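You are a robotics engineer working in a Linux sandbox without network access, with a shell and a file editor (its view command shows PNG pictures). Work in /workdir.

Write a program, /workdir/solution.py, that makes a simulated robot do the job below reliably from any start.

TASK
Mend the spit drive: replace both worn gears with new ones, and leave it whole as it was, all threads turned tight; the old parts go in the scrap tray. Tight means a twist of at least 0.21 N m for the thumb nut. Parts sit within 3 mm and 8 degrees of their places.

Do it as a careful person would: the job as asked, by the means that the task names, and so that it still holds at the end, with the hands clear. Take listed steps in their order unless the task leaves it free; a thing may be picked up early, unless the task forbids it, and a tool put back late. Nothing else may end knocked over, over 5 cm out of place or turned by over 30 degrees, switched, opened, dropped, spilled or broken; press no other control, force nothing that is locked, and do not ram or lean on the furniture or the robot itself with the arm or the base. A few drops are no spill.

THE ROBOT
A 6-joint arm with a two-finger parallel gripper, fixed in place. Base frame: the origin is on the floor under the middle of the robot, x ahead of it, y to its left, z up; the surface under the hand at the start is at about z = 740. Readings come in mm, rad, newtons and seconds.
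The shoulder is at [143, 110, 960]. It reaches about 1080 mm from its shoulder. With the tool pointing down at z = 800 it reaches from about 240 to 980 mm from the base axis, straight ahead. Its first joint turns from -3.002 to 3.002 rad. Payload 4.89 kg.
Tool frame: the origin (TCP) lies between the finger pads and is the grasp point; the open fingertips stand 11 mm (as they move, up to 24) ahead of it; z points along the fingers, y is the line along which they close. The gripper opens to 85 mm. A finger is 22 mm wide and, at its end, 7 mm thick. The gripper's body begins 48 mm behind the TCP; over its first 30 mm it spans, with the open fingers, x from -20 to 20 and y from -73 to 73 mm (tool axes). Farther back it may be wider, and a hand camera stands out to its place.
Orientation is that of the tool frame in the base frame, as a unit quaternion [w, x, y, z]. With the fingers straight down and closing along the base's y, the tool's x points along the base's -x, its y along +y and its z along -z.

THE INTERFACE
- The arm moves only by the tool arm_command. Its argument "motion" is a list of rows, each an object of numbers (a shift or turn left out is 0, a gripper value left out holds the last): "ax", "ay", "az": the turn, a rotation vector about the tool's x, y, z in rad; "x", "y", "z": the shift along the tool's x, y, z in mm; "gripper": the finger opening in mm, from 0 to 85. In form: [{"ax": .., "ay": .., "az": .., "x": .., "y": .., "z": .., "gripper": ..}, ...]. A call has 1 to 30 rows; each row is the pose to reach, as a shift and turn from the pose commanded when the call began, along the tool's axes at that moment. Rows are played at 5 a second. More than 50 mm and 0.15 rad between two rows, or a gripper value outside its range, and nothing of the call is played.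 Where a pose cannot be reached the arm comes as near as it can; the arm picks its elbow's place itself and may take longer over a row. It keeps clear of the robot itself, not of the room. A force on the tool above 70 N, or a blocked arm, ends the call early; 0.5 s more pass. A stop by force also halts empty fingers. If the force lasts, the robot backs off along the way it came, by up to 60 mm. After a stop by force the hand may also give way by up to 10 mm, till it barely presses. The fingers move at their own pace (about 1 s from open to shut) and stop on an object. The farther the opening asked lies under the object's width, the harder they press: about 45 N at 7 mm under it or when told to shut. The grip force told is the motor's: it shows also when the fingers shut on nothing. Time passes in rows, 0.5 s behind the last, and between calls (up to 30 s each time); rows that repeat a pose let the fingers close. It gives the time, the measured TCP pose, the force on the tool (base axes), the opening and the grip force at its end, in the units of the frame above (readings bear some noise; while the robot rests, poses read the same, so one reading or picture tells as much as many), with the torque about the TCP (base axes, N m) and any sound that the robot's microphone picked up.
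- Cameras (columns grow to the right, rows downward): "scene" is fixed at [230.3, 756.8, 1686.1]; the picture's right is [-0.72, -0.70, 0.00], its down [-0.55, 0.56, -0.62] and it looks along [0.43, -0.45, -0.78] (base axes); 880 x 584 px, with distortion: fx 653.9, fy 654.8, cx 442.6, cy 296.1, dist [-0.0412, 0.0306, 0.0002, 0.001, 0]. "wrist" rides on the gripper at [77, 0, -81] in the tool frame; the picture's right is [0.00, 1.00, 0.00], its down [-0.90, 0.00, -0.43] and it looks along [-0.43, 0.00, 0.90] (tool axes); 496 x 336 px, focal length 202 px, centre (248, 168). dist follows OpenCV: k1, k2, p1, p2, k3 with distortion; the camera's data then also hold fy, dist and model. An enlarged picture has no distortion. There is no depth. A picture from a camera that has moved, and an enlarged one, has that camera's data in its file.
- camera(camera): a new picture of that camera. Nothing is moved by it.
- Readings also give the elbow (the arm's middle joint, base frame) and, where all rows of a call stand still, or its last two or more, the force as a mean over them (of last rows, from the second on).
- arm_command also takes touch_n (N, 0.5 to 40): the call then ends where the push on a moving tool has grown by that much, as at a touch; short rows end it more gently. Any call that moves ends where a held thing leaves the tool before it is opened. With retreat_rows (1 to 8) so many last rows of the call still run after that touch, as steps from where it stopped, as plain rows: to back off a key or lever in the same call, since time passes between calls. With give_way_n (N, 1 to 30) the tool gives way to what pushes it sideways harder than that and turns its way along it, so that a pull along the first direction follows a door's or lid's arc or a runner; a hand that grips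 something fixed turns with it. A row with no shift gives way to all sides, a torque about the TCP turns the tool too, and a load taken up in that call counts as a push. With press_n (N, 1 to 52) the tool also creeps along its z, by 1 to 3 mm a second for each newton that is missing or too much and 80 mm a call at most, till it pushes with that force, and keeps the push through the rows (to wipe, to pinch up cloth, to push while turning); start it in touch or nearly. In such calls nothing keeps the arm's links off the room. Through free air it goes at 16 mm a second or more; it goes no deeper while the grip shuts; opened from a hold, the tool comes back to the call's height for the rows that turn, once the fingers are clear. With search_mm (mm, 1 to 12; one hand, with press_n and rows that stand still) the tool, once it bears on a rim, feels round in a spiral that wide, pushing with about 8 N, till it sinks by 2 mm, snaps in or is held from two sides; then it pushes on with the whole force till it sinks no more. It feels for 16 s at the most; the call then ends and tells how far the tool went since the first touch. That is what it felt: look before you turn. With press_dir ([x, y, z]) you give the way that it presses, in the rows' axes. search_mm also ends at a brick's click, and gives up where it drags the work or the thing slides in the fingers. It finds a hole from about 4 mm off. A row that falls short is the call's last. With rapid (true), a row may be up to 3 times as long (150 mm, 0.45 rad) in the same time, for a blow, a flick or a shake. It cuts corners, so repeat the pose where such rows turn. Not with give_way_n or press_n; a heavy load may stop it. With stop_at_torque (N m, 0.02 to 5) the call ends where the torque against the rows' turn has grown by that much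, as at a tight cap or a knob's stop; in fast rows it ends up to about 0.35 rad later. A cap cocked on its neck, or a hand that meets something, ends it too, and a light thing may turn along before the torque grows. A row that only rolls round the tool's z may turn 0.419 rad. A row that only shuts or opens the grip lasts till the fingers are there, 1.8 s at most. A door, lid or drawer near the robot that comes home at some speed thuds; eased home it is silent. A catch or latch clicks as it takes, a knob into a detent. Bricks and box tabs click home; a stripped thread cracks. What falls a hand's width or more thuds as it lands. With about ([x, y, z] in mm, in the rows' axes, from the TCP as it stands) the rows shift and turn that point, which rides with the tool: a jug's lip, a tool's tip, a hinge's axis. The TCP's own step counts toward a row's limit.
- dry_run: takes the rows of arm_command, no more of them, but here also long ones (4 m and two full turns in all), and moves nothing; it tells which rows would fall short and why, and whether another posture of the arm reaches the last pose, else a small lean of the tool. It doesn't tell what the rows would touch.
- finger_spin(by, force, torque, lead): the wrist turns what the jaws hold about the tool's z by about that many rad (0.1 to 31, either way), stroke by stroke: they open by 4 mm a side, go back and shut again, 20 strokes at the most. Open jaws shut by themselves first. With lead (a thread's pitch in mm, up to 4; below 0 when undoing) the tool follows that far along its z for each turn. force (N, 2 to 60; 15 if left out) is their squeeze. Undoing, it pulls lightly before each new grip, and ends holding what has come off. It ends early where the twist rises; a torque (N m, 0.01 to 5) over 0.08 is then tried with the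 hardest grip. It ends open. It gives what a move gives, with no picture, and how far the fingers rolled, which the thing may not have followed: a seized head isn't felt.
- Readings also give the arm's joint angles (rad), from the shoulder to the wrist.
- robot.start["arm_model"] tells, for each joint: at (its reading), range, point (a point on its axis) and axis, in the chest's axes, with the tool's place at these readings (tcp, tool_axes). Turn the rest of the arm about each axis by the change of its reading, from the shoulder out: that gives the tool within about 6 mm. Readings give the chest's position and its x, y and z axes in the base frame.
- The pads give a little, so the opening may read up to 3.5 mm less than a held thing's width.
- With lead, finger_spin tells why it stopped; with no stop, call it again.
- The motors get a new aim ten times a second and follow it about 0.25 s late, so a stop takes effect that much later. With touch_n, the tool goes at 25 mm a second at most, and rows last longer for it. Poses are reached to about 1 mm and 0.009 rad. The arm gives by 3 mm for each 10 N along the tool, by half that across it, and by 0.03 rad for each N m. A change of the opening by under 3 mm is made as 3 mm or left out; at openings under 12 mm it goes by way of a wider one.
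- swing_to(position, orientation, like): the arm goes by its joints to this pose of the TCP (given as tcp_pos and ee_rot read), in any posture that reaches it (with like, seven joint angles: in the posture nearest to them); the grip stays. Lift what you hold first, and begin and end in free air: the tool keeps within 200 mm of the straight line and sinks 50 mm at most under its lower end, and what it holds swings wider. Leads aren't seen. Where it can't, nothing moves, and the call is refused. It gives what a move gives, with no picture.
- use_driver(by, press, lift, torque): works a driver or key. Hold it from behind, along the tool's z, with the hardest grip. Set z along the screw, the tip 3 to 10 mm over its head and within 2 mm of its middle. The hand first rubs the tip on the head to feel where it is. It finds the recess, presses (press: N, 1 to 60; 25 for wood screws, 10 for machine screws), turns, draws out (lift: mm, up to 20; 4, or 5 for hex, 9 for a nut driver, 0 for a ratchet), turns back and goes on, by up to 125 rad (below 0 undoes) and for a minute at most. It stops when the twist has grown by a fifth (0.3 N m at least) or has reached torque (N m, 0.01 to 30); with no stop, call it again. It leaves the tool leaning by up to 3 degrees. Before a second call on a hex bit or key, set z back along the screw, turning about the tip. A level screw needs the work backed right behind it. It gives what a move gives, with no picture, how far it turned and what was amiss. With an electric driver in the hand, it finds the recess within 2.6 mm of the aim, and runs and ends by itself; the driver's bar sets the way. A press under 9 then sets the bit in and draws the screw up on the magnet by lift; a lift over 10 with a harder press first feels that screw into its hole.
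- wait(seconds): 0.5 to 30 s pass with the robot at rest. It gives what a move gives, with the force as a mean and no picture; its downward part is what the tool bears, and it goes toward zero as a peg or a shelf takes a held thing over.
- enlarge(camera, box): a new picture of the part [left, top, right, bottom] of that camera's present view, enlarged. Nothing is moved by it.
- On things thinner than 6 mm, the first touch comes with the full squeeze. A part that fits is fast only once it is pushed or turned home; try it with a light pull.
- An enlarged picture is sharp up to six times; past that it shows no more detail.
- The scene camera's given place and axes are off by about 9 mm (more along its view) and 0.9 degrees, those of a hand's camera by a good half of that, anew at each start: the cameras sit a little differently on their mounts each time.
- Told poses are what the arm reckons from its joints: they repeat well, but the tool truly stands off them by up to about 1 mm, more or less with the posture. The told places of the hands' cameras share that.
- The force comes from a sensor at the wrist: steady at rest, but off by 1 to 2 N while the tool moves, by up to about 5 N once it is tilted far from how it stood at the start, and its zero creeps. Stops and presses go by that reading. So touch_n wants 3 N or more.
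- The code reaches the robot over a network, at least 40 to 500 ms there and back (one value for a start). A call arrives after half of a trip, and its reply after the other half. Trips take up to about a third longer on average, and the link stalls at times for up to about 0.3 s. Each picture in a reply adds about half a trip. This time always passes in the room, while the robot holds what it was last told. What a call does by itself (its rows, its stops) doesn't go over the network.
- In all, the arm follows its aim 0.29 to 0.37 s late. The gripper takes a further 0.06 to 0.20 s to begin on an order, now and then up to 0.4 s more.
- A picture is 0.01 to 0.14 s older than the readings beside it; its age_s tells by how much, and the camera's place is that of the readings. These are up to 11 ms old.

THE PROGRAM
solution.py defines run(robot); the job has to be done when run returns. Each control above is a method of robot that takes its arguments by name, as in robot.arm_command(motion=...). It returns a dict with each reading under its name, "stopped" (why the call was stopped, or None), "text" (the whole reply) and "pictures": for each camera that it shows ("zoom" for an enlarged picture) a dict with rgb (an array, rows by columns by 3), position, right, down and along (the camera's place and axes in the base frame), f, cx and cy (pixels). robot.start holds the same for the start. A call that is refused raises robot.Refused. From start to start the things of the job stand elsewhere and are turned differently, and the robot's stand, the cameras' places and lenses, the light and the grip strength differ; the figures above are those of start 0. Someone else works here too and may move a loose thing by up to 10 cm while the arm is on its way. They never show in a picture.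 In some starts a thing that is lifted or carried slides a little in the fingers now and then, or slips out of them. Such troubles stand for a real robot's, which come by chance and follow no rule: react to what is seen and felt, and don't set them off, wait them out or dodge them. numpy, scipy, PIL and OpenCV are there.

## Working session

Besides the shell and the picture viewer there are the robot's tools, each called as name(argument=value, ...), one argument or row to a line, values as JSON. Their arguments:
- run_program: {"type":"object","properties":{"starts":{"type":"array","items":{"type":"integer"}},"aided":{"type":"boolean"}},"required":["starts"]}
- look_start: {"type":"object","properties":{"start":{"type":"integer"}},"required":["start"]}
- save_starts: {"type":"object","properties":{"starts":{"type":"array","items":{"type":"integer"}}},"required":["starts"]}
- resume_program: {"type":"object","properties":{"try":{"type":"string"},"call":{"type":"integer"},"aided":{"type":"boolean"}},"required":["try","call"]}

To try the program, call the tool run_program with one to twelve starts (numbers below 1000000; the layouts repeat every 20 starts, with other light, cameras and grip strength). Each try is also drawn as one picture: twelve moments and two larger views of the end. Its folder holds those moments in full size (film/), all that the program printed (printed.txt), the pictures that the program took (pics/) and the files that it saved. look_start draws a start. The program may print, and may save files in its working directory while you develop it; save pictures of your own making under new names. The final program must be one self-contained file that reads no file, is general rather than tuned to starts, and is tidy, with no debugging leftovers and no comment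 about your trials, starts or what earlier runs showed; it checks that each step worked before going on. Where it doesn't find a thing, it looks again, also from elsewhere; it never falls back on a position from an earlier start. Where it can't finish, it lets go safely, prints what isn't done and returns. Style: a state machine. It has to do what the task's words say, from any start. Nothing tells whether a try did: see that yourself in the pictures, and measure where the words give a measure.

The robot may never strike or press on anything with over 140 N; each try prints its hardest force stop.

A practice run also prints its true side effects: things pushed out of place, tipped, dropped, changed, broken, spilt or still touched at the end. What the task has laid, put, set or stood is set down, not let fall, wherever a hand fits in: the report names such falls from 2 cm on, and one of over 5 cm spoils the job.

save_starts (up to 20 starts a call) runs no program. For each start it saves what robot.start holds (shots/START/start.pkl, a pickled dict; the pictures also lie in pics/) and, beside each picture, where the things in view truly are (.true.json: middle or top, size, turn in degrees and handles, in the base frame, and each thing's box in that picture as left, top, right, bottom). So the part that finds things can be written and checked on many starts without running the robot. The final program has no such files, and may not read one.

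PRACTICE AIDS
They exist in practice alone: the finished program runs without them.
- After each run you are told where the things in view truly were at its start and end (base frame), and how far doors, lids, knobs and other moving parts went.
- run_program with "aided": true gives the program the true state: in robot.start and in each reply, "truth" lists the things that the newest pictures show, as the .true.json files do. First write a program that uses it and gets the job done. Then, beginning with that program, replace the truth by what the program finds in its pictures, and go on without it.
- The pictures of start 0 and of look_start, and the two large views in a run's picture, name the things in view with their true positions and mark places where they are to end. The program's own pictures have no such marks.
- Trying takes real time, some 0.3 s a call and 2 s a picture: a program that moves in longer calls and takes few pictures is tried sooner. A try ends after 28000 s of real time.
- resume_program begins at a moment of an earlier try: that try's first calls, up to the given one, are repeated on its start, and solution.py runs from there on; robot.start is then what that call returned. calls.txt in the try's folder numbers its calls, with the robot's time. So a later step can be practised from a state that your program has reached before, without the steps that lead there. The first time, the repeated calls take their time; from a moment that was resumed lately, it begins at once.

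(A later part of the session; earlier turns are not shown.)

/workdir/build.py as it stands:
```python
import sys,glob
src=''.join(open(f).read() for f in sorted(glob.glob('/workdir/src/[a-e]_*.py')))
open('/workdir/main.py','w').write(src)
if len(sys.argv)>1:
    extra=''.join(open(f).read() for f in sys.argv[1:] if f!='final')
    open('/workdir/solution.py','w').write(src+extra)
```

```bash
cd /workdir && cat src/e_job.py
```

```text
# ---------------------------------------------------------------------------- the job

class State(Enum):
    FIND_DRIVE = "find the drive"
    MEASURE_DRIVE = "measure the drive"
    TAKE_STOCK = "find the new gears and the tray"
    PULL_CRANK = "pull the crank"
    UNDO_NUT = "undo the thumb nuts"
    LIFT_COVER = "lift the cover"
    SCRAP_GEAR = "put the worn gears in the tray"
    FIT_GEAR = "fit the new gears"
    FIT_COVER = "put the cover back"
    FIT_NUT = "tighten the thumb nuts"
    FIT_CRANK = "push the crank home"
    CHECK = "check the work"
    DONE = "done"


TRIES = 6               # setbacks that one state may meet before the job is given up
TIGHT = 0.55            # N m for the thumb nuts, well over the 0.21 that they need
HOVER = 45              # how far above its grip the hand looks at a part
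PLAY = 14               # how much wider than a part the fingers open
LOOKOUTS = ((-230, -150), (170, -150), (-30, -270), (-400, -80), (350, -80), (-80, -30))


class Job:
    def __init__(self, robot):
        self.robot = robot
        self.arm = Arm(robot)
        self.eyes = Eyes(robot, self.arm)
        self.table = TABLE
        self.drive = None       # the drive's frame
        self.front = None       # the same place, with the robot toward -y
        self.views = []         # pictures of the table as it was found
        self.leaflet = self.tray = self.crank = self.cover = self.held = None
        self.nuts, self.worn, self.new = [], [], []
        self.blocked = []       # places on the table that turned out not to be free

    def run(self):
        state, setbacks = State.FIND_DRIVE, 0
        while state is not State.DONE:
            try:
                state, setbacks = getattr(self, state.name.lower())(), 0
            except (Setback, self.robot.Refused) as why:
                print(f"Setback while trying to {state.value}: {why}")
                self.recover()
                setbacks += 1
                if setbacks >= TRIES:
                    break
        self.stand_back()
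        undone = [part.name for part in self.parts() if not part.done]
        print("The spit drive is mended." if state is State.DONE else
              f"Not done: could not {state.value}. Not in its final place: {', '.join(undone) or 'everything'}.")

    # ------------------------------------------------------------------ states

    def find_drive(self):
        ahead = at(*self.arm.shoulder[:2], self.table) @ at(450)
        for bearing in (None, -40, 0, 40):
            if bearing is not None:
                self.arm.move(hand_at((at(*self.arm.shoulder[:2], yaw=bearing))((450, 0, self.table + 340)), bearing))
            drive = sight_drive(self.eyes.scene(), ahead, 1000) or sight_drive(self.eyes.wrist(), ahead, 1000)
            if drive:
                self.set_drive(drive.at_height(self.table))
                return State.MEASURE_DRIVE
        raise Setback("no picture shows it")

    def measure_drive(self):
        """Calibrates both cameras on the drive, and the table's height by a touch on the cover."""
        self.eyes.mounts["wrist"] = Pose()
        self.views = [self.overview(*place) for place in LOOKOUTS[:2]]
        self.eyes.woods["wrist"] = self.views[0].wood
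        drive = sight_drive(self.views[1], self.drive, 60) or sight_drive(self.views[0], self.drive, 60)
        if drive is None:
            raise Setback("the hand's camera does not show it")
        self.set_drive(drive.at_height(self.table))
        scene, close, above = self.eyes.scene(), [], self.drive((SPITS[1], 0, 140))
        for turn in (80, 0, -80):
            self.arm.move(hand_at(above, self.arm.facing + turn))
            close.append(self.eyes.wrist(self.drive((SPITS[1], 0, 45)), 95))
        _, drive = calibrate(close + self.views, self.drive)
        touch = hand_at(drive((PINS[1], 0, NUT_SEAT + fingertip(0))), self.arm.facing)
        self.arm.move(touch.shifted(z=60), touch.shifted(z=12), opening=0)
        if not self.arm.feel(touch.shifted(z=-12), 4, slow=24):
            raise Setback("the fingers did not meet the cover")
        self.table += self.arm.tool.p[2] - touch.p[2]
        self.arm.move(touch.shifted(z=90))
        self.eyes.mounts["wrist"], drive = calibrate(close + self.views, drive.at_height(self.table))
        self.set_drive(drive)
        self.align_scene(scene)
        return State.TAKE_STOCK

    def take_stock(self):
        for place in LOOKOUTS[2:] + (None,):
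            self.leaflet = self.leaflet or self.sight_leaflet()
            gears, trays = self.on_table(self.views, NEW_GEAR, 3, 0.5), self.on_table(self.views, TRAY, 5, 0.55)
            if place is None or (len(gears) >= 2 and trays and self.leaflet):
                break
            self.views += [self.overview(*place), self.eyes.scene()]
        if len(gears) < 2 or not trays:
            raise Setback("they do not all show in the pictures")

        def fitted(name, model, x, z, yaw=0):
            return Part(name, model, self.drive @ at(x, 0, z, yaw), seat=self.drive @ at(x, 0, z, yaw))

        self.tray = Part("tray", TRAY, trays[0])
        self.new = [Part("new gear", NEW_GEAR, pose, off=True) for pose in gears[:2]]
        self.worn = [fitted("worn gear", WORN_GEAR, x, GEAR_SEAT, 15) for x in PINS]
        self.nuts = [fitted("thumb nut", NUT, x, NUT_SEAT) for x in STUDS]
        self.cover = fitted("cover", COVER, 0, COVER_SEAT)
        self.crank = fitted("crank", CRANK, CRANK_SHAFT, CRANK_SEAT)
        for view in self.views:
            seen = sightings(view, CRANK, self.crank.pose, 3, 1.5, keep=1)
            if view.tool and seen and seen[0].good(0.4):
                self.crank.pose = self.crank.seat = at(*self.crank.seat.p, seen[0].pose.yaw)
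        return State.PULL_CRANK

    def pull_crank(self):
        crank = self.crank
        self.locate(crank)
        if self.over_drive(crank):
            if not crank.off:
                crank.seat = at(*crank.seat.p, crank.pose.yaw)
            self.grasp(crank)
            crank.off = True
            self.arm.follow(self.arm.between(self.arm.aim, self.arm.aim.shifted(z=45), 6))
            self.confirm_hold(crank)
            self.park(crank)
        return State.UNDO_NUT

    def undo_nut(self):
        nut = next(nut for nut in self.nuts if self.over_drive(nut) or not nut.off)
        self.locate(nut)
        if self.over_drive(nut):
            if not nut.off:
                nut.seat = nut.pose
            self.unscrew(nut)
            self.lift(nut, 28)
            self.park(nut)
        return State.UNDO_NUT if any(self.over_drive(nut) for nut in self.nuts) else State.LIFT_COVER

    def lift_cover(self):
        self.locate(self.cover)
        if self.over_drive(self.cover):
            self.grasp(self.cover)
            self.lift(self.cover, 40)
            self.park(self.cover)
        return State.SCRAP_GEAR

    def scrap_gear(self):
        gear = next(gear for gear in self.worn if not gear.done)
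        self.locate(gear)
        if not self.in_tray(gear):
            square = None
            if not gear.off:
                gear.seat = gear.pose
                square = self.arm.facing + wrap(gear.pose.yaw - self.drive.yaw - 15, 30) - 7.5
            self.grasp(gear, square)
            self.lift(gear, 66 if self.over_drive(gear) else 30)
            self.put_in_tray(gear)
        gear.done = True
        if all(gear.done for gear in self.new):
            return State.CHECK
        return State.FIT_GEAR

    def fit_gear(self):
        pin = self.worn[sum(gear.done for gear in self.new)].seat
        gear = min((gear for gear in self.new if not gear.done), key=lambda gear: apart(gear.pose, pin))
        gear.seat = pin
        phase = self.meshing_phase(pin)
        self.locate(gear)
        if not self.seated(gear):
            self.fetch(gear)
            self.insert(gear, at(*pin.p, phase), 58, force=12)
            self.let_go(gear)
            self.confirm_seated(gear)
        gear.done = True
        return State.FIT_COVER if all(gear.done for gear in self.new) else State.SCRAP_GEAR

    def fit_cover(self):
        cover = self.cover
        self.locate(cover)
        if not self.seated(cover):
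            self.fetch(cover)
            self.insert(cover, cover.seat, 40, force=12)
            self.let_go(cover)
            self.confirm_seated(cover)
        cover.done = True
        return State.FIT_NUT

    def fit_nut(self):
        nut = next(nut for nut in self.nuts if not nut.done)
        self.locate(nut)
        if apart(nut.pose, nut.seat) > 2:
            self.fetch(nut)
            self.insert(nut, nut.seat.shifted(z=THREAD_START - NUT_SEAT), 28, force=8)
            nut.pose, self.held = nut.seat, None
        self.screw_on(nut)
        self.confirm_seated(nut)
        nut.done = True
        return State.FIT_CRANK if all(nut.done for nut in self.nuts) else State.FIT_NUT

    def fit_crank(self):
        crank = self.crank
        self.locate(crank)
        if apart(crank.pose, crank.seat) > 8:
            self.fetch(crank)
            self.insert(crank, crank.seat, 30, force=12, short=4)
            self.let_go(crank)
        self.press_home(crank)
        self.confirm_seated(crank)
        crank.done = True
        return State.CHECK

    def check(self):
        self.sight_tray()
        for gear in self.worn:
            gear.done = self.in_tray(gear) and self.inspect(gear, 20)
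        return State.DONE if all(gear.done for gear in self.worn) else State.SCRAP_GEAR

    # ------------------------------------------------------------------ what is where

    def set_drive(self, drive):
        self.drive = drive
        behind = drive.inverse()(self.arm.shoulder)[1] > 0
        self.front = drive @ at(yaw=180 * behind)
        self.arm.facing = wrap(self.front.yaw + 90)

    def parts(self):
        return [part for part in [self.crank, self.cover] + self.nuts + self.worn + self.new if part]

    def obstacles(self, but=None):
        solids = [solid.placed(self.drive) for solid in DRIVE_BULK]
        solids += [solid.placed(self.leaflet) for solid in LEAFLET_BULK if self.leaflet]
        solids += [solid.placed(self.tray.pose) for solid in TRAY_BULK if self.tray]
        for part in self.parts():
            if part is not but and part is not self.held:
                bulk = GEAR_BULK if part in self.new + self.worn else part.model.solids
                solids += [solid.placed(part.pose) for solid in bulk]
        return solids

    def over_drive(self, part):
        x, y, z = self.drive.inverse()(part.pose.p)
        return abs(x) < 180 and abs(y) < 50 and z > 4

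    def in_tray(self, part):
        x, y, z = self.tray.pose.inverse()(part.pose.p)
        return abs(x) < 50 and abs(y) < 35 and z < 20

    def seated(self, part):
        return apart(part.pose, part.seat) < 2.5 and abs(part.pose.p[2] - part.seat.p[2]) < 1.8 and part.pose.tilt < 5

    # ------------------------------------------------------------------ looking

    def overview(self, x, y):
        tool = self.within_reach(hand_at(self.front((x, y, 285)), self.arm.facing))
        height = max(self.arm.aim.p[2], tool.p[2])
        self.arm.move(self.arm.aim.at_height(height), tool, opening=85)
        return self.eyes.wrist()

    def within_reach(self, tool):
        """The pose, drawn toward the robot until the arm reaches it with ease."""
        while self.arm.spare_reach(tool) < 15:
            tool = tool.shifted(*10 * unit(self.arm.shoulder - tool.p)[:2])
        return tool

    def align_scene(self, view):
        """Corrects the scene camera's pose so that it sees the drive where it is."""
        seen = sight_drive(view, self.drive, 60)
        if seen:
            self.eyes.mounts["scene"] = view.told.inverse() @ self.drive @ seen.inverse() @ view.camera
            view.camera = view.told @ self.eyes.mounts["scene"]
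        self.eyes.woods["scene"] = view.wood
        self.views.append(view)

    def sight_leaflet(self):
        for view in reversed(self.views):
            seen = sightings(view, LEAFLET, self.front @ at(y=220), 350, 10, 45, UPRIGHT, keep=2)
            if seen and seen[0].good(0.35, 0.5):
                return refine(self.views, LEAFLET, seen[0].pose.at_height(self.table), FLAT, 6).pose
        return None

    def on_table(self, views, model, step, fit, around=None, span=620):
        """The poses in which the views show such a thing standing on the table, the surest first."""
        found = []
        for view in views:
            for seen in sightings(view, model, around or self.front, span, step, keep=4):
                amid_wood = view.has("wood", seen.pose(model.surround)).mean()
                if seen.good(fit, 0.5) and amid_wood > 0.25 and self.arm.spare_reach(hand_at(seen.pose.p, 0)) > -250:
                    found.append((seen.fit * seen.shown + 0.3 * amid_wood + 0.3 * bool(view.tool), seen.pose))
        poses = []
        for _, pose in sorted(found, key=lambda entry: -entry[0]):
            if all(apart(pose, other) > 1.5 * model.radius for other in poses):
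                poses.append(pose)
        return poses

    def inspect(self, part, span=12, freedom=None):
        """Takes a close picture of a part from where the hand is; tells whether it shows there."""
        model = part.model
        view = self.eyes.wrist(part.pose(model.middle), 1.15 * model.radius + span)
        freedom = freedom or ((30, 30, 1, 4, 4, 30) if model is CRANK else FLAT)
        seen = sightings(view, model, part.pose, span, 1 + model.radius / 60, 6 if model is COVER else 25, freedom, keep=2)
        if not seen or not seen[0].good(0.45):
            return False
        part.pose = seen[0].pose
        return True

    def locate(self, part):
        """Brings the open hand over a part and measures its pose, hunting for it if need be."""
        for attempt in range(4):
            self.travel(self.plan_grip(part).shifted(z=HOVER), part.model.width + PLAY)
            before = part.pose
            if not self.inspect(part):
                self.hunt(part, far=attempt > 0)
            elif apart(before, part.pose) < 8:
                return
        raise Setback(f"the {part.name} does not stay in view")

    def hunt(self, part, far):
        """Looks for a part round its last place, then all over the table."""
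        twins = [other for other in self.parts() if other is not part and other.model is part.model]
        for place in ((None,) + LOOKOUTS)[far:]:
            if place is None:
                self.travel(self.within_reach(hand_at(part.pose.at_height(self.table + 190).p, self.arm.facing)), 85)
                views, span = [self.eyes.wrist()], 170
            else:
                self.travel(self.within_reach(hand_at(self.front((*place, 285)), self.arm.facing)), 85)
                views, span = [self.eyes.wrist(), self.eyes.scene()], 500
            for pose in self.on_table(views, part.model, 3, 0.5, self.resting(part, part.pose), span):
< truncated lines 331-361 >
... if not (self.inspect(part, 6, (10, 10, 10, 5, 5, 30)) and self.seated(part)):
            raise Setback(f"the {part.name} does not sit in its place")

    def meshing_phase(self, pin):
        """The heading of an idler's teeth that suits both spit gears next to a pin; turns one if they differ."""
        along = self.drive.inverse()(pin.p)[0]
        for _ in range(3):
            self.travel(hand_at(pin.at_height(self.table + 110).p, self.arm.facing), 45)
            view, spits = self.eyes.wrist(pin.p, 52), []
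            for x in sorted(SPITS, key=lambda x: abs(x - along))[:2]:
                seen = sightings(view, SPIT_GEAR, self.drive @ at(x, 0, GEAR_SEAT), 2, 1, keep=1)
                if not seen or not seen[0].good(0.5):
                    raise Setback("a spit gear does not show")
                spits.append(seen[0].pose)
            spits.sort(key=lambda spit: -abs(wrap(spit.yaw - self.drive.yaw, 22.5)))
            phases = [15 - wrap(spit.yaw - self.drive.yaw, 22.5) * 16 / 12 for spit in spits]
            mismatch = wrap(phases[0] - phases[1], 30)
            if abs(mismatch) < 6:
                return self.drive.yaw + phases[1] + mismatch / 2
            self.turn_spit(spits[0], mismatch * 12 / 16)
        raise Setback("the spit gears' teeth do not line up")

    # ------------------------------------------------------------------ moving

    def travel(self, target, opening=None):
        """Takes the hand, and what it holds, to a pose by the lowest way that is clear."""
        arm, solids = self.arm, self.obstacles()
        points = hand_points(max(arm.width, opening or 0))
        if self.held:
            points = np.vstack([points, self.held.grip(self.held.model.surface)])
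        need = min(10, clearance(arm.aim(points), solids) - 1, clearance(target(points), solids) - 1)

        def room(route):
            poses = [pose for leg in zip((arm.aim,) + route, route) for pose in arm.between(*leg, 25)]
            return min(clearance(np.vstack([pose(points) for pose in poses]), solids),
                       min(arm.spare_reach(pose) for pose in poses) + 8)

        heights = max(arm.aim.p[2], target.p[2]) + np.array([0, 20, 45, 80, 130])
        detour = hand_at(self.front((0, -120, 0)), arm.facing)
        routes = [(target,)] + [(arm.aim.at_height(z), target.at_height(z), target) for z in heights]
        routes += [(arm.aim.at_height(z), detour.at_height(z), target.at_height(z), target) for z in heights]
        arm.move(*next((route for route in routes if room(route) >= need), None) or max(routes, key=room), opening=opening)
        if self.held:
            self.confirm_hold(self.held)

    def plan_grip(self, part, yaw=None):
        """The tool's pose for gripping a part: clear of its neighbours, leaning only to gain reach."""
        model, facing = part.model, self.arm.facing
        opening = model.width + PLAY

        def tool_at(yaw, lean):
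            slant = np.sin(np.radians(lean))
            tips = part.pose @ at(*model.grip, yaw - part.pose.yaw) @ at(11 * slant, 0, 11 * slant)
            return tips @ hand_at((0, 0, 0), 0, lean) @ at(z=-fingertip(model.width))

        if not model.round:
            return tool_at(facing + wrap(part.pose.yaw + 90 - facing, 180), 0)
        if yaw is not None or self.over_drive(part):
            return tool_at(facing if yaw is None else yaw, 0)
        solids, points = self.obstacles(part), hand_points(opening)

        def cost(option):
            tools = [tool_at(*option).shifted(z=z) for z in (0, 20, HOVER)]
            room = clearance(np.vstack([tool(points) for tool in tools]), solids)
            spare = min(self.arm.spare_reach(tool) for tool in tools)
            return 20 * max(0, 12 - room) + 30 * max(0, 10 - spare) + option[1] + abs(option[0] - facing) / 10

        if cost((facing, 0)) == 0:
            return tool_at(facing, 0)
        return tool_at(*min(itertools.product(facing + np.arange(-90, 91, 15), range(0, 43, 6)), key=cost))

    def grasp(self, part, yaw=None):
        tool = self.plan_grip(part, yaw)
        axis = part.pose.R[:, 2]
        self.arm.move(tool.shifted(*HOVER * axis), tool.shifted(*24 * axis), step=15)
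        if self.arm.feel(tool, 6):
            raise Setback(f"the fingers met something over the {part.name}")
        self.arm.grip(0)
        part.grip = self.arm.aim.inverse() @ part.pose
        self.confirm_hold(part)

    def confirm_hold(self, part):
        self.held = part
        if abs(self.arm.width - part.model.width) > 3:
            raise Setback(f"the {part.name} is not in the fingers")

    def lift(self, part, height):
        part.off = True
        if self.arm.feel(self.arm.aim.shifted(z=height), 20):
            raise Setback(f"the {part.name} is caught")
        self.confirm_hold(part)

    def fetch(self, part):
        """Picks up a located part with an upright grip; a far one is first set down nearer."""
        for _ in range(2):
            self.grasp(part)
            self.lift(part, 66 if self.over_drive(part) else 25)
            if (part.grip.inverse() @ DOWN).tilt < 3:
                return
            self.park(part)
            self.locate(part)
        raise Setback(f"the {part.name} cannot be gripped upright")

    def resting(self, part, pose):
        """How a part rests on the table at a pose's place and heading."""
        level = pose.level().at_height(self.table)
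        return level @ at(z=3.3, roll=CRANK_REST) if part.model is CRANK else level

    def free_spot(self, part, grip, taken=()):
        """The nearest pose on bare table for a part held so, with room for the hand and to grip the others."""
        solids = self.obstacles(part) + self.blocked + list(taken)
        gears = [solid.placed(gear.pose) for gear in self.new if gear is not part for solid in GEAR_BULK]
        hand, model = hand_points(part.model.width + PLAY), part.model
        start, tool = self.front.inverse()(part.pose.p), part.pose @ grip.inverse()
        squared = self.arm.facing - hand_yaw(tool) if model.round else 0
        places = itertools.product(range(-380, 381, 20), range(-330, -60, 20), (0, -25, 25, -55, 55))
        places = sorted(places, key=lambda place: np.hypot(*place[:2] - start[:2]) + 4 * abs(place[2]))
        for margin in (35, 15):
            for x, y, turn in places:
                pose = self.resting(part, at(*self.front((x, y, 0)), part.pose.yaw + squared + turn))
                if (clearance(pose(model.surface), solids) > margin and clearance(pose(model.surface), gears) > 1.5 * margin
                        and self.arm.spare_reach(hand_at(pose((*model.grip[:2], 100)), 0)) > 40
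                        and clearance((pose @ grip.inverse())(hand), solids) > 10 and self.bare(pose, model)):
                    return pose
        raise Setback(f"there is no room to set the {part.name} down")

    def bare(self, pose, model):
        points = lifted(pose(np.vstack([model.surface, model.surround]))[:, :2], self.table)
        return np.max([view.has("wood", points) for view in self.views], axis=0).mean() > 0.97

    def park(self, part):
        """Sets the held part down on the table, keeping a place free for the cover."""
        part.pose, taken = self.arm.aim @ part.grip, []
        if not self.cover.off:
            place = self.free_spot(self.cover, self.plan_grip(self.cover).inverse() @ self.cover.pose)
            taken = [solid.placed(place) for solid in COVER.solids]
        for _ in range(3):
            pose = self.free_spot(part, part.grip, taken)
            if self.set_down(part, pose):
                return
            self.blocked.append(prism(ring(20, 8), 0, 20).placed(pose))
        raise Setback(f"things are in the way of the {part.name}")

    def put_in_tray(self, gear):
        self.sight_tray()
        others = [other for other in self.worn if other is not gear and self.in_tray(other)]
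        places = [self.tray.pose @ at(x, 0, TRAY_FLOOR) for x in (-27, 27)]
        place = max(places, key=lambda place: min((apart(place, other.pose) for other in others), default=-apart(place, self.drive)))
        if not self.set_down(gear, at(*place.p, (self.arm.aim @ gear.grip).yaw)):
            raise Setback("something is in the way in the tray")
        self.sight_tray()
        if not (self.inspect(gear) and self.in_tray(gear)):
            raise Setback("the worn gear does not lie in the tray")

    def set_down(self, part, pose):
        """Lowers the held part until it stands and lets go; tells whether the way down was free."""
        tool = pose @ part.grip.inverse()
        self.travel(tool.shifted(z=40))
        self.arm.feel(tool.shifted(z=-8), 4, slow=13)
        if self.arm.tool.p[2] > tool.p[2] + 9:
            self.arm.move(tool.shifted(z=50))
            return False
        self.let_go(part)
        part.pose = pose
        return True

    def let_go(self, part):
        part.pose, self.held = self.arm.aim @ part.grip, None
        self.arm.grip(part.model.width + PLAY)
        self.arm.move(self.arm.aim.shifted(*HOVER * part.pose.R[:, 2]), step=15)

    def insert(self, part, goal, height, force, short=1.5):
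        """Lowers the held part onto its pins from a height, trying about if it stops short of the goal."""
        def tool_for(pose):
            tool = pose @ part.grip.inverse()
            if not part.model.round:
                return tool
            off_square = wrap(hand_yaw(tool) - self.arm.facing)
            return pose @ at(yaw=wrap(off_square, part.model.period) - off_square) @ part.grip.inverse()

        self.travel(tool_for(goal).shifted(z=height + 8))
        self.sight_held(part)
        self.arm.move(tool_for(goal).shifted(z=height), tool_for(goal).shifted(z=26 if part is self.cover else 18), step=10)
        for x, y, turn in ((0, 0, 0), (0, 0, 4), (0, 0, -4), (1.2, 0, 0), (-1.2, 0, 0), (0, 1.2, 0), (0, -1.2, 0)):
            if turn and part.model is not NEW_GEAR:
                continue
            tool = tool_for(goal) @ part.grip @ at(x, y, 0, turn) @ part.grip.inverse()
            if x or y or turn:
                self.arm.move(tool.at_height(self.arm.aim.p[2] + 4), step=5)
            self.arm.feel(tool.shifted(z=-1.2), force, slow=30, creep=2)
            self.confirm_hold(part)
            if self.arm.tool.p[2] < tool.p[2] + short:
                return
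        self.arm.move(tool_for(goal).shifted(z=height + 8), step=10)
        raise Setback(f"the {part.name} does not go down to its place")

    def turn_spit(self, spit, angle):
        """Turns a spit gear anticlockwise by its shaft."""
        shaft = Part("spit gear", SPIT_GEAR, spit)
        self.grasp(shaft, self.arm.facing)
        self.held = None
        self.arm.roll(-angle, step=3)
        self.let_go(shaft)

    def nut_grip(self, nut, rise):
        """Where the TCP holds a nut that stands so far above its seat."""
        return nut.seat.p + (0, 0, rise + NUT.grip[2] + fingertip(NUT.width))

    def stroke_from(self, nut, yaw, rise):
        self.arm.regrip(yaw, self.nut_grip(nut, rise)[2], NUT.width + 9)
        if abs(self.arm.width - NUT.width) > 3:
            raise Setback("the thumb nut is not in the fingers")

    def straddle(self, nut):
        """Brings the open fingers round a nut on its stud, centred on the stud."""
        tool = hand_at(self.nut_grip(nut, 3), hand_yaw(self.arm.aim))
        self.arm.grip(NUT.width + PLAY)
        self.arm.move(tool.at_height(max(self.arm.aim.p[2], tool.p[2])), step=15)
        if self.arm.feel(tool, 6):
            raise Setback("the fingers met something over the thumb nut")

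    def unscrew(self, nut):
        """Turns a nut back stroke by stroke until a light pull lifts it; ends holding it."""
        self.straddle(nut)
        low, high = self.arm.turn_range()
        turns = 0
        while turns < 14:
            rise = min(turns * PITCH, THREAD_START - NUT_SEAT)
            self.stroke_from(nut, low, rise)
            self.arm.roll(low - high, (low - high) / 360 * PITCH - 0.3)
            turns += (high - low) / 360
            nut.grip = self.arm.aim.inverse() @ nut.seat.shifted(z=min(turns * PITCH, THREAD_START - NUT_SEAT))
            if turns > 5 and not self.arm.feel(self.arm.aim.shifted(z=5), 5, slow=5, creep=1):
                return self.confirm_hold(nut)
        raise Setback("the thumb nut does not come off")

    def screw_on(self, nut):
        """Runs a nut down stroke by stroke, then tightens it."""
        self.straddle(nut)
        low, high = self.arm.turn_range()
        for _ in range(22):
            self.stroke_from(nut, high, 2)
            if self.arm.roll(high - low, (high - low) / 360 * PITCH + 0.7, stop_at_torque=0.12):
                continue
            self.stroke_from(nut, self.arm.facing + 30 + wrap(hand_yaw(self.arm.aim) - self.arm.facing - 30, 45), 1)
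            tight = self.arm.tighten(TIGHT)
            self.arm.grip(NUT.width + PLAY)
            if tight:
                return self.arm.move(hand_at(self.nut_grip(nut, HOVER), hand_yaw(self.arm.aim)), step=15)
            self.straddle(nut)
        raise Setback("the thumb nut does not get tight")

    def press_home(self, crank):
        """Pushes on the crank's hub with shut fingers, harder each time, until it snaps in."""
        home = hand_at(crank.seat((0, 0, 18 + fingertip(0))), hand_yaw(self.plan_grip(crank)))
        self.arm.move(home.shifted(z=30), step=15)
        self.arm.grip(0)
        self.arm.move(home.shifted(z=10), step=10)
        for depth in (6, 10, 14):
            self.arm.follow(self.arm.between(self.arm.aim, home.shifted(z=-depth), 1.5))
            if "snap" in self.arm.text:
                break
        self.arm.move(home.shifted(z=35), step=10)
        self.arm.grip(CRANK.width + PLAY)

    # ------------------------------------------------------------------ getting out of trouble

    def recover(self):
        """Empties the hand safely and lifts it clear."""
        for _ in range(3):
            try:
                part = self.held
                if part and abs(self.arm.width - part.model.width) <= 3 and not self.arm.feel(self.arm.aim.shifted(z=20), 15):
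                    self.park(part)
                elif part:
                    part.pose, self.held = self.resting(part, self.arm.aim @ part.grip), None
                self.arm.grip(max(self.arm.width + 10, 30) if self.arm.width < 70 else 85)
                self.arm.move(self.arm.aim.at_height(max(self.arm.aim.p[2], self.table + 130)), step=15)
                return
            except (Setback, self.robot.Refused):
                continue

    def stand_back(self):
        if self.front:
            try:
                self.travel(self.within_reach(hand_at(self.front((0, -200, 260)), self.arm.facing)))
            except (Setback, self.robot.Refused) as why:
                print(f"Could not stand back: {why}")


def run(robot):
    Job(robot).run()
```

```bash
cd /workdir && sed -n 326,366p src/e_job.py && python3 build.py hook.py && ls runs | tail -5
```

```text
                views, span = [self.eyes.wrist()], 170
            else:
                self.travel(self.within_reach(hand_at(self.front((*place, 285)), self.arm.facing)), 85)
                views, span = [self.eyes.wrist(), self.eyes.scene()], 500
            for pose in self.on_table(views, part.model, 3, 0.5, self.resting(part, part.pose), span):
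                if all(apart(pose, twin.pose) > 15 for twin in twins):
                    part.pose, part.off = pose, True
                    return
        raise Setback(f"the {part.name} is nowhere to be seen")

    def sight_tray(self):
        for height in (150, 280):
            over = self.tray.pose.at_height(self.table + height)
            self.travel(self.within_reach(hand_at(over.p, self.arm.facing)))
            poses = self.on_table([self.eyes.wrist()], TRAY, 4, 0.5, self.tray.pose, 170)
            if poses:
                carried = at(*poses[0].p, self.tray.pose.yaw + wrap(poses[0].yaw - self.tray.pose.yaw, 180))
                for gear in self.worn:
                    if gear is not self.held and self.in_tray(gear):
                        gear.pose = carried @ self.tray.pose.inverse() @ gear.pose
                self.tray.pose = carried
                return
        raise Setback("the tray does not show")

    def sight_held(self, part):
        """Measures how a part sits in the fingers."""
        model = part.model
        view = self.eyes.wrist((self.arm.tool @ part.grip)(model.middle), 1.15 * model.radius + 6)
        seen = sightings(view, model, view.tool @ part.grip, 4, 1, 3 if model is COVER else 15, FREE, keep=2)
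        if not seen or not seen[0].good(0.5, 0.15):
            raise Setback(f"the {part.name} has shifted in the fingers")
        part.grip = view.tool.inverse() @ seen[0].pose

    def confirm_seated(self, part):
        part.pose = part.seat
        if not (self.inspect(part, 6, (10, 10, 10, 5, 5, 30)) and self.seated(part)):
            raise Setback(f"the {part.name} does not sit in its place")

    def meshing_phase(self, pin):
        """The heading of an idler's teeth that suits both spit gears next to a pin; turns one if they differ."""
        along = self.drive.inverse()(pin.p)[0]
014_start2
014_start3
014_start5
014_start6
014_start8
```

run_program(
  starts=[0,2,4,5,6,8],
  aided=true,
)

```text
start 0: the program ran to its end; ended at 727 s after 298 calls; force stops 0; side effects: none; picture: runs/015_start0/film.png
truly, at the start (base frame, mm): spit gear middle [735.0, 405.0, 770.0], turned -90.0 degrees; spit gear middle [735.0, 321.0, 770.0], turned -90.0 degrees; spit gear middle [735.0, 237.0, 770.0], turned -90.0 degrees; idler gear middle [731.0, 739.0, 752.0], turned 133.0 degrees; idler gear middle [639.0, 560.0, 752.0], turned 139.0 degrees; crank gear middle [734.0, 195.0, 773.0], turned -75.0 degrees; drive cover middle [735.0, 300.0, 787.0], turned -90.0 degrees; thumb nut middle [735.0, 454.0, 785.0], turned -90.0 degrees; thumb nut middle [735.0, 146.0, 785.0], turned -90.0 degrees; hand crank middle [711.0, 189.0, 814.0], turned -75.0 degrees; scrap tray top [700.0, -5.0, 744.0], turned -90.0 degrees; scrap tray middle [700.0, -5.0, 755.0], turned -90.0 degrees
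truly, at the end (base frame, mm): spit gear middle [735.0, 405.0, 770.0], turned -90.0 degrees; spit gear middle [735.0, 321.0, 770.0], turned -90.0 degrees; spit gear middle [735.0, 237.0, 770.0], turned -90.0 degrees; crank gear middle [735.0, 195.0, 773.0], turned -78.0 degrees; drive cover middle [736.0, 300.0, 787.0], turned -90.0 degrees; thumb nut middle [735.0, 454.0, 785.0], turned -148.0 degrees; thumb nut middle [735.0, 146.0, 785.0], turned -146.0 degrees; hand crank middle [712.0, 189.0, 814.0], turned -76.0 degrees; worn gear middle [701.0, -32.0, 756.0], turned -68.0 degrees; worn gear middle [701.0, 23.0, 756.0], turned -67.0 degrees; scrap tray top [700.0, -5.0, 744.0], turned -90.0 degrees; leaflet middle [908.0, 183.0, 873.0], turned -92.0 degrees; scrap tray middle [700.0, -5.0, 755.0], turned -90.0 degrees
26 Setback while trying to measure the drive: the drive does not show in a close picture
727 The spit drive is mended.

start 2: the program ran to its end; ended at 129 s after 80 calls; force stops 0; side effects: none; picture: runs/015_start2/film.png
truly, at the start (base frame, mm): spit gear middle [685.0, 405.0, 770.0], turned -90.0 degrees; spit gear middle [685.0, 321.0, 770.0], turned -90.0 degrees; spit gear middle [685.0, 237.0, 770.0], turned -90.0 degrees; idler gear middle [776.0, 354.0, 752.0], turned 48.0 degrees; idler gear middle [597.0, 601.0, 752.0], turned -34.0 degrees; crank gear middle [684.0, 195.0, 773.0], turned -75.0 degrees; drive cover middle [685.0, 300.0, 787.0], turned -90.0 degrees; thumb nut middle [685.0, 454.0, 785.0], turned -90.0 degrees; thumb nut middle [685.0, 146.0, 785.0], turned -90.0 degrees; hand crank middle [661.0, 189.0, 814.0], turned -75.0 degrees; scrap tray top [635.0, 65.0, 744.0], turned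 140.0 degrees
truly, at the end (base frame, mm): spit gear middle [685.0, 405.0, 770.0], turned -90.0 degrees; spit gear middle [685.0, 321.0, 770.0], turned -90.0 degrees; spit gear middle [685.0, 237.0, 770.0], turned -90.0 degrees; idler gear middle [776.0, 354.0, 752.0], turned 48.0 degrees; idler gear middle [597.0, 601.0, 752.0], turned -34.0 degrees; crank gear middle [684.0, 195.0, 773.0], turned -75.0 degrees; drive cover middle [685.0, 300.0, 787.0], turned -90.0 degrees; thumb nut middle [685.0, 454.0, 785.0], turned -90.0 degrees; thumb nut middle [685.0, 146.0, 785.0], turned -90.0 degrees; hand crank middle [661.0, 189.0, 814.0], turned -75.0 degrees; scrap tray top [635.0, 65.0, 744.0], turned 140.0 degrees; scrap tray middle [635.0, 65.0, 755.0], turned 140.0 degrees
20 Setback while trying to measure the drive: the drive does not show in a close picture
40 Setback while trying to measure the drive: the drive does not show in a close picture
61 Setback while trying to measure the drive: the drive does not show in a close picture
82 Setback while trying to measure the drive: the drive does not show in a close picture
103 Setback while trying to measure the drive: the drive does not show in a close picture
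124 Setback while trying to measure the drive: the drive does not show in a close picture
129 Not done: could not measure the drive. Not in its final place: everything.

start 4: the program ran to its end; ended at 684 s after 286 calls; force stops 0; side effects: none; picture: runs/015_start4/film.png
truly, at the start (base frame, mm): spit gear middle [635.0, 605.0, 770.0], turned -90.0 degrees; spit gear middle [635.0, 521.0, 770.0], turned -90.0 degrees; spit gear middle [635.0, 437.0, 770.0], turned -90.0 degrees; idler gear middle [714.0, 647.0, 752.0], turned -125.0 degrees; idler gear middle [467.0, 602.0, 752.0], turned -171.0 degrees; crank gear middle [634.0, 395.0, 773.0], turned -75.0 degrees; drive cover middle [635.0, 500.0, 787.0], turned -90.0 degrees; thumb nut middle [635.0, 654.0, 785.0], turned -90.0 degrees; thumb nut middle [635.0, 346.0, 785.0], turned -90.0 degrees; hand crank middle [611.0, 389.0, 814.0], turned -75.0 degrees; scrap tray top [600.0, 195.0, 744.0], turned -90.0 degrees
truly, at the end (base frame, mm): spit gear middle [635.0, 605.0, 770.0], turned -90.0 degrees; spit gear middle [635.0, 521.0, 770.0], turned -90.0 degrees; spit gear middle [635.0, 437.0, 770.0], turned -90.0 degrees; crank gear middle [635.0, 395.0, 773.0], turned -78.0 degrees; drive cover middle [635.0, 501.0, 787.0], turned -90.0 degrees; thumb nut middle [635.0, 654.0, 785.0], turned -147.0 degrees; thumb nut middle [635.0, 346.0, 785.0], turned -146.0 degrees; hand crank middle [612.0, 390.0, 814.0], turned -77.0 degrees; worn gear middle [603.0, 168.0, 756.0], turned -68.0 degrees; worn gear middle [601.0, 222.0, 756.0], turned -68.0 degrees; scrap tray top [600.0, 195.0, 744.0], turned -90.0 degrees; scrap tray middle [600.0, 195.0, 755.0], turned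 -90.0 degrees
684 The spit drive is mended.

start 5: the program ran to its end; ended at 656 s after 276 calls; force stops 0; side effects: none; picture: runs/015_start5/film.png
truly, at the start (base frame, mm): spit gear middle [685.0, 355.0, 770.0], turned -90.0 degrees; spit gear middle [685.0, 271.0, 770.0], turned -90.0 degrees; spit gear middle [685.0, 187.0, 770.0], turned -90.0 degrees; idler gear middle [740.0, 449.0, 752.0], turned 102.0 degrees; idler gear middle [762.0, 298.0, 752.0], turned -170.0 degrees; crank gear middle [684.0, 145.0, 773.0], turned -75.0 degrees; drive cover middle [685.0, 250.0, 787.0], turned -90.0 degrees; thumb nut middle [685.0, 404.0, 785.0], turned -90.0 degrees; thumb nut middle [685.0, 96.0, 785.0], turned -90.0 degrees; hand crank middle [661.0, 139.0, 814.0], turned -75.0 degrees; scrap tray top [650.0, -55.0, 744.0], turned -90.0 degrees; scrap tray middle [650.0, -55.0, 755.0], turned -90.0 degrees
truly, at the end (base frame, mm): spit gear middle [685.0, 355.0, 770.0], turned -90.0 degrees; spit gear middle [685.0, 271.0, 770.0], turned -90.0 degrees; spit gear middle [685.0, 187.0, 770.0], turned -90.0 degrees; crank gear middle [685.0, 145.0, 773.0], turned -78.0 degrees; drive cover middle [685.0, 250.0, 787.0], turned -90.0 degrees; thumb nut middle [685.0, 404.0, 785.0], turned -120.0 degrees; thumb nut middle [685.0, 96.0, 785.0], turned -145.0 degrees; hand crank middle [662.0, 139.0, 814.0], turned -76.0 degrees; worn gear middle [647.0, -82.0, 756.0], turned -67.0 degrees; worn gear middle [651.0, -28.0, 756.0], turned -68.0 degrees; scrap tray top [650.0, -55.0, 744.0], turned -90.0 degrees; scrap tray middle [650.0, -55.0, 755.0], turned -90.0 degrees
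656 The spit drive is mended.

start 6: the program ran to its end; ended at 146 s after 80 calls; force stops 0; side effects: none; picture: runs/015_start6/film.png
truly, at the start (base frame, mm): spit gear middle [877.0, -162.0, 770.0], turned -135.0 degrees; spit gear middle [818.0, -222.0, 770.0], turned -135.0 degrees; spit gear middle [758.0, -281.0, 770.0], turned -135.0 degrees; idler gear middle [804.0, -51.0, 752.0], turned 32.0 degrees; idler gear middle [913.0, 40.0, 752.0], turned -109.0 degrees; crank gear middle [728.0, -310.0, 773.0], turned -120.0 degrees; drive cover middle [803.0, -237.0, 787.0], turned -135.0 degrees; thumb nut middle [912.0, -128.0, 785.0], turned -135.0 degrees; thumb nut middle [694.0, -345.0, 785.0], turned -135.0 degrees; hand crank middle [707.0, -299.0, 814.0], turned -120.0 degrees; scrap tray top [562.0, -428.0, 744.0], turned -135.0 degrees; scrap tray middle [562.0, -428.0, 755.0], turned -135.0 degrees
truly, at the end (base frame, mm): spit gear middle [877.0, -162.0, 770.0], turned -135.0 degrees; spit gear middle [818.0, -222.0, 770.0], turned -135.0 degrees; spit gear middle [758.0, -281.0, 770.0], turned -135.0 degrees; idler gear middle [804.0, -51.0, 752.0], turned 32.0 degrees; idler gear middle [913.0, 40.0, 752.0], turned -109.0 degrees; crank gear middle [728.0, -310.0, 773.0], turned -120.0 degrees; drive cover middle [803.0, -237.0, 787.0], turned -135.0 degrees; thumb nut middle [912.0, -128.0, 785.0], turned -135.0 degrees; thumb nut middle [694.0, -345.0, 785.0], turned -135.0 degrees; hand crank middle [707.0, -299.0, 814.0], turned -120.0 degrees; scrap tray top [562.0, -428.0, 744.0], turned -135.0 degrees; scrap tray middle [562.0, -428.0, 755.0], turned -135.0 degrees; leaflet middle [1015.0,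 -283.0, 873.0], turned -128.0 degrees
24 Setback while trying to measure the drive: the drive does not show in a close picture
47 Setback while trying to measure the drive: the drive does not show in a close picture
70 Setback while trying to measure the drive: the drive does not show in a close picture
93 Setback while trying to measure the drive: the drive does not show in a close picture
116 Setback while trying to measure the drive: the drive does not show in a close picture
139 Setback while trying to measure the drive: the drive does not show in a close picture
146 Not done: could not measure the drive. Not in its final place: everything.

start 8: the program ran to its end; ended at 781 s after 285 calls; force stops 0; side effects: none; picture: runs/015_start8/film.png
truly, at the start (base frame, mm): spit gear middle [685.0, 305.0, 770.0], turned -90.0 degrees; spit gear middle [685.0, 221.0, 770.0], turned -90.0 degrees; spit gear middle [685.0, 137.0, 770.0], turned -90.0 degrees; idler gear middle [678.0, 472.0, 752.0], turned -128.0 degrees; idler gear middle [529.0, 456.0, 752.0], turned -25.0 degrees; crank gear middle [684.0, 95.0, 773.0], turned -75.0 degrees; drive cover middle [685.0, 200.0, 787.0], turned -90.0 degrees; thumb nut middle [685.0, 354.0, 785.0], turned -90.0 degrees; thumb nut middle [685.0, 46.0, 785.0], turned -90.0 degrees; hand crank middle [661.0, 89.0, 814.0], turned -75.0 degrees; scrap tray top [650.0, -105.0, 744.0], turned -90.0 degrees; scrap tray middle [650.0, -105.0, 755.0], turned -90.0 degrees
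truly, at the end (base frame, mm): spit gear middle [685.0, 305.0, 770.0], turned -90.0 degrees; spit gear middle [685.0, 221.0, 770.0], turned -90.0 degrees; spit gear middle [685.0, 137.0, 770.0], turned -89.0 degrees; crank gear middle [685.0, 95.0, 773.0], turned -79.0 degrees; drive cover middle [686.0, 200.0, 787.0], turned -90.0 degrees; thumb nut middle [685.0, 354.0, 785.0], turned -145.0 degrees; thumb nut middle [685.0, 46.0, 785.0], turned -147.0 degrees; hand crank middle [662.0, 89.0, 814.0], turned -74.0 degrees; worn gear middle [650.0, -132.0, 756.0], turned -68.0 degrees; worn gear middle [651.0, -78.0, 756.0], turned -67.0 degrees; scrap tray top [650.0, -105.0, 744.0], turned -90.0 degrees; scrap tray middle [650.0, -105.0, 755.0], turned -90.0 degrees
781 The spit drive is mended.
```

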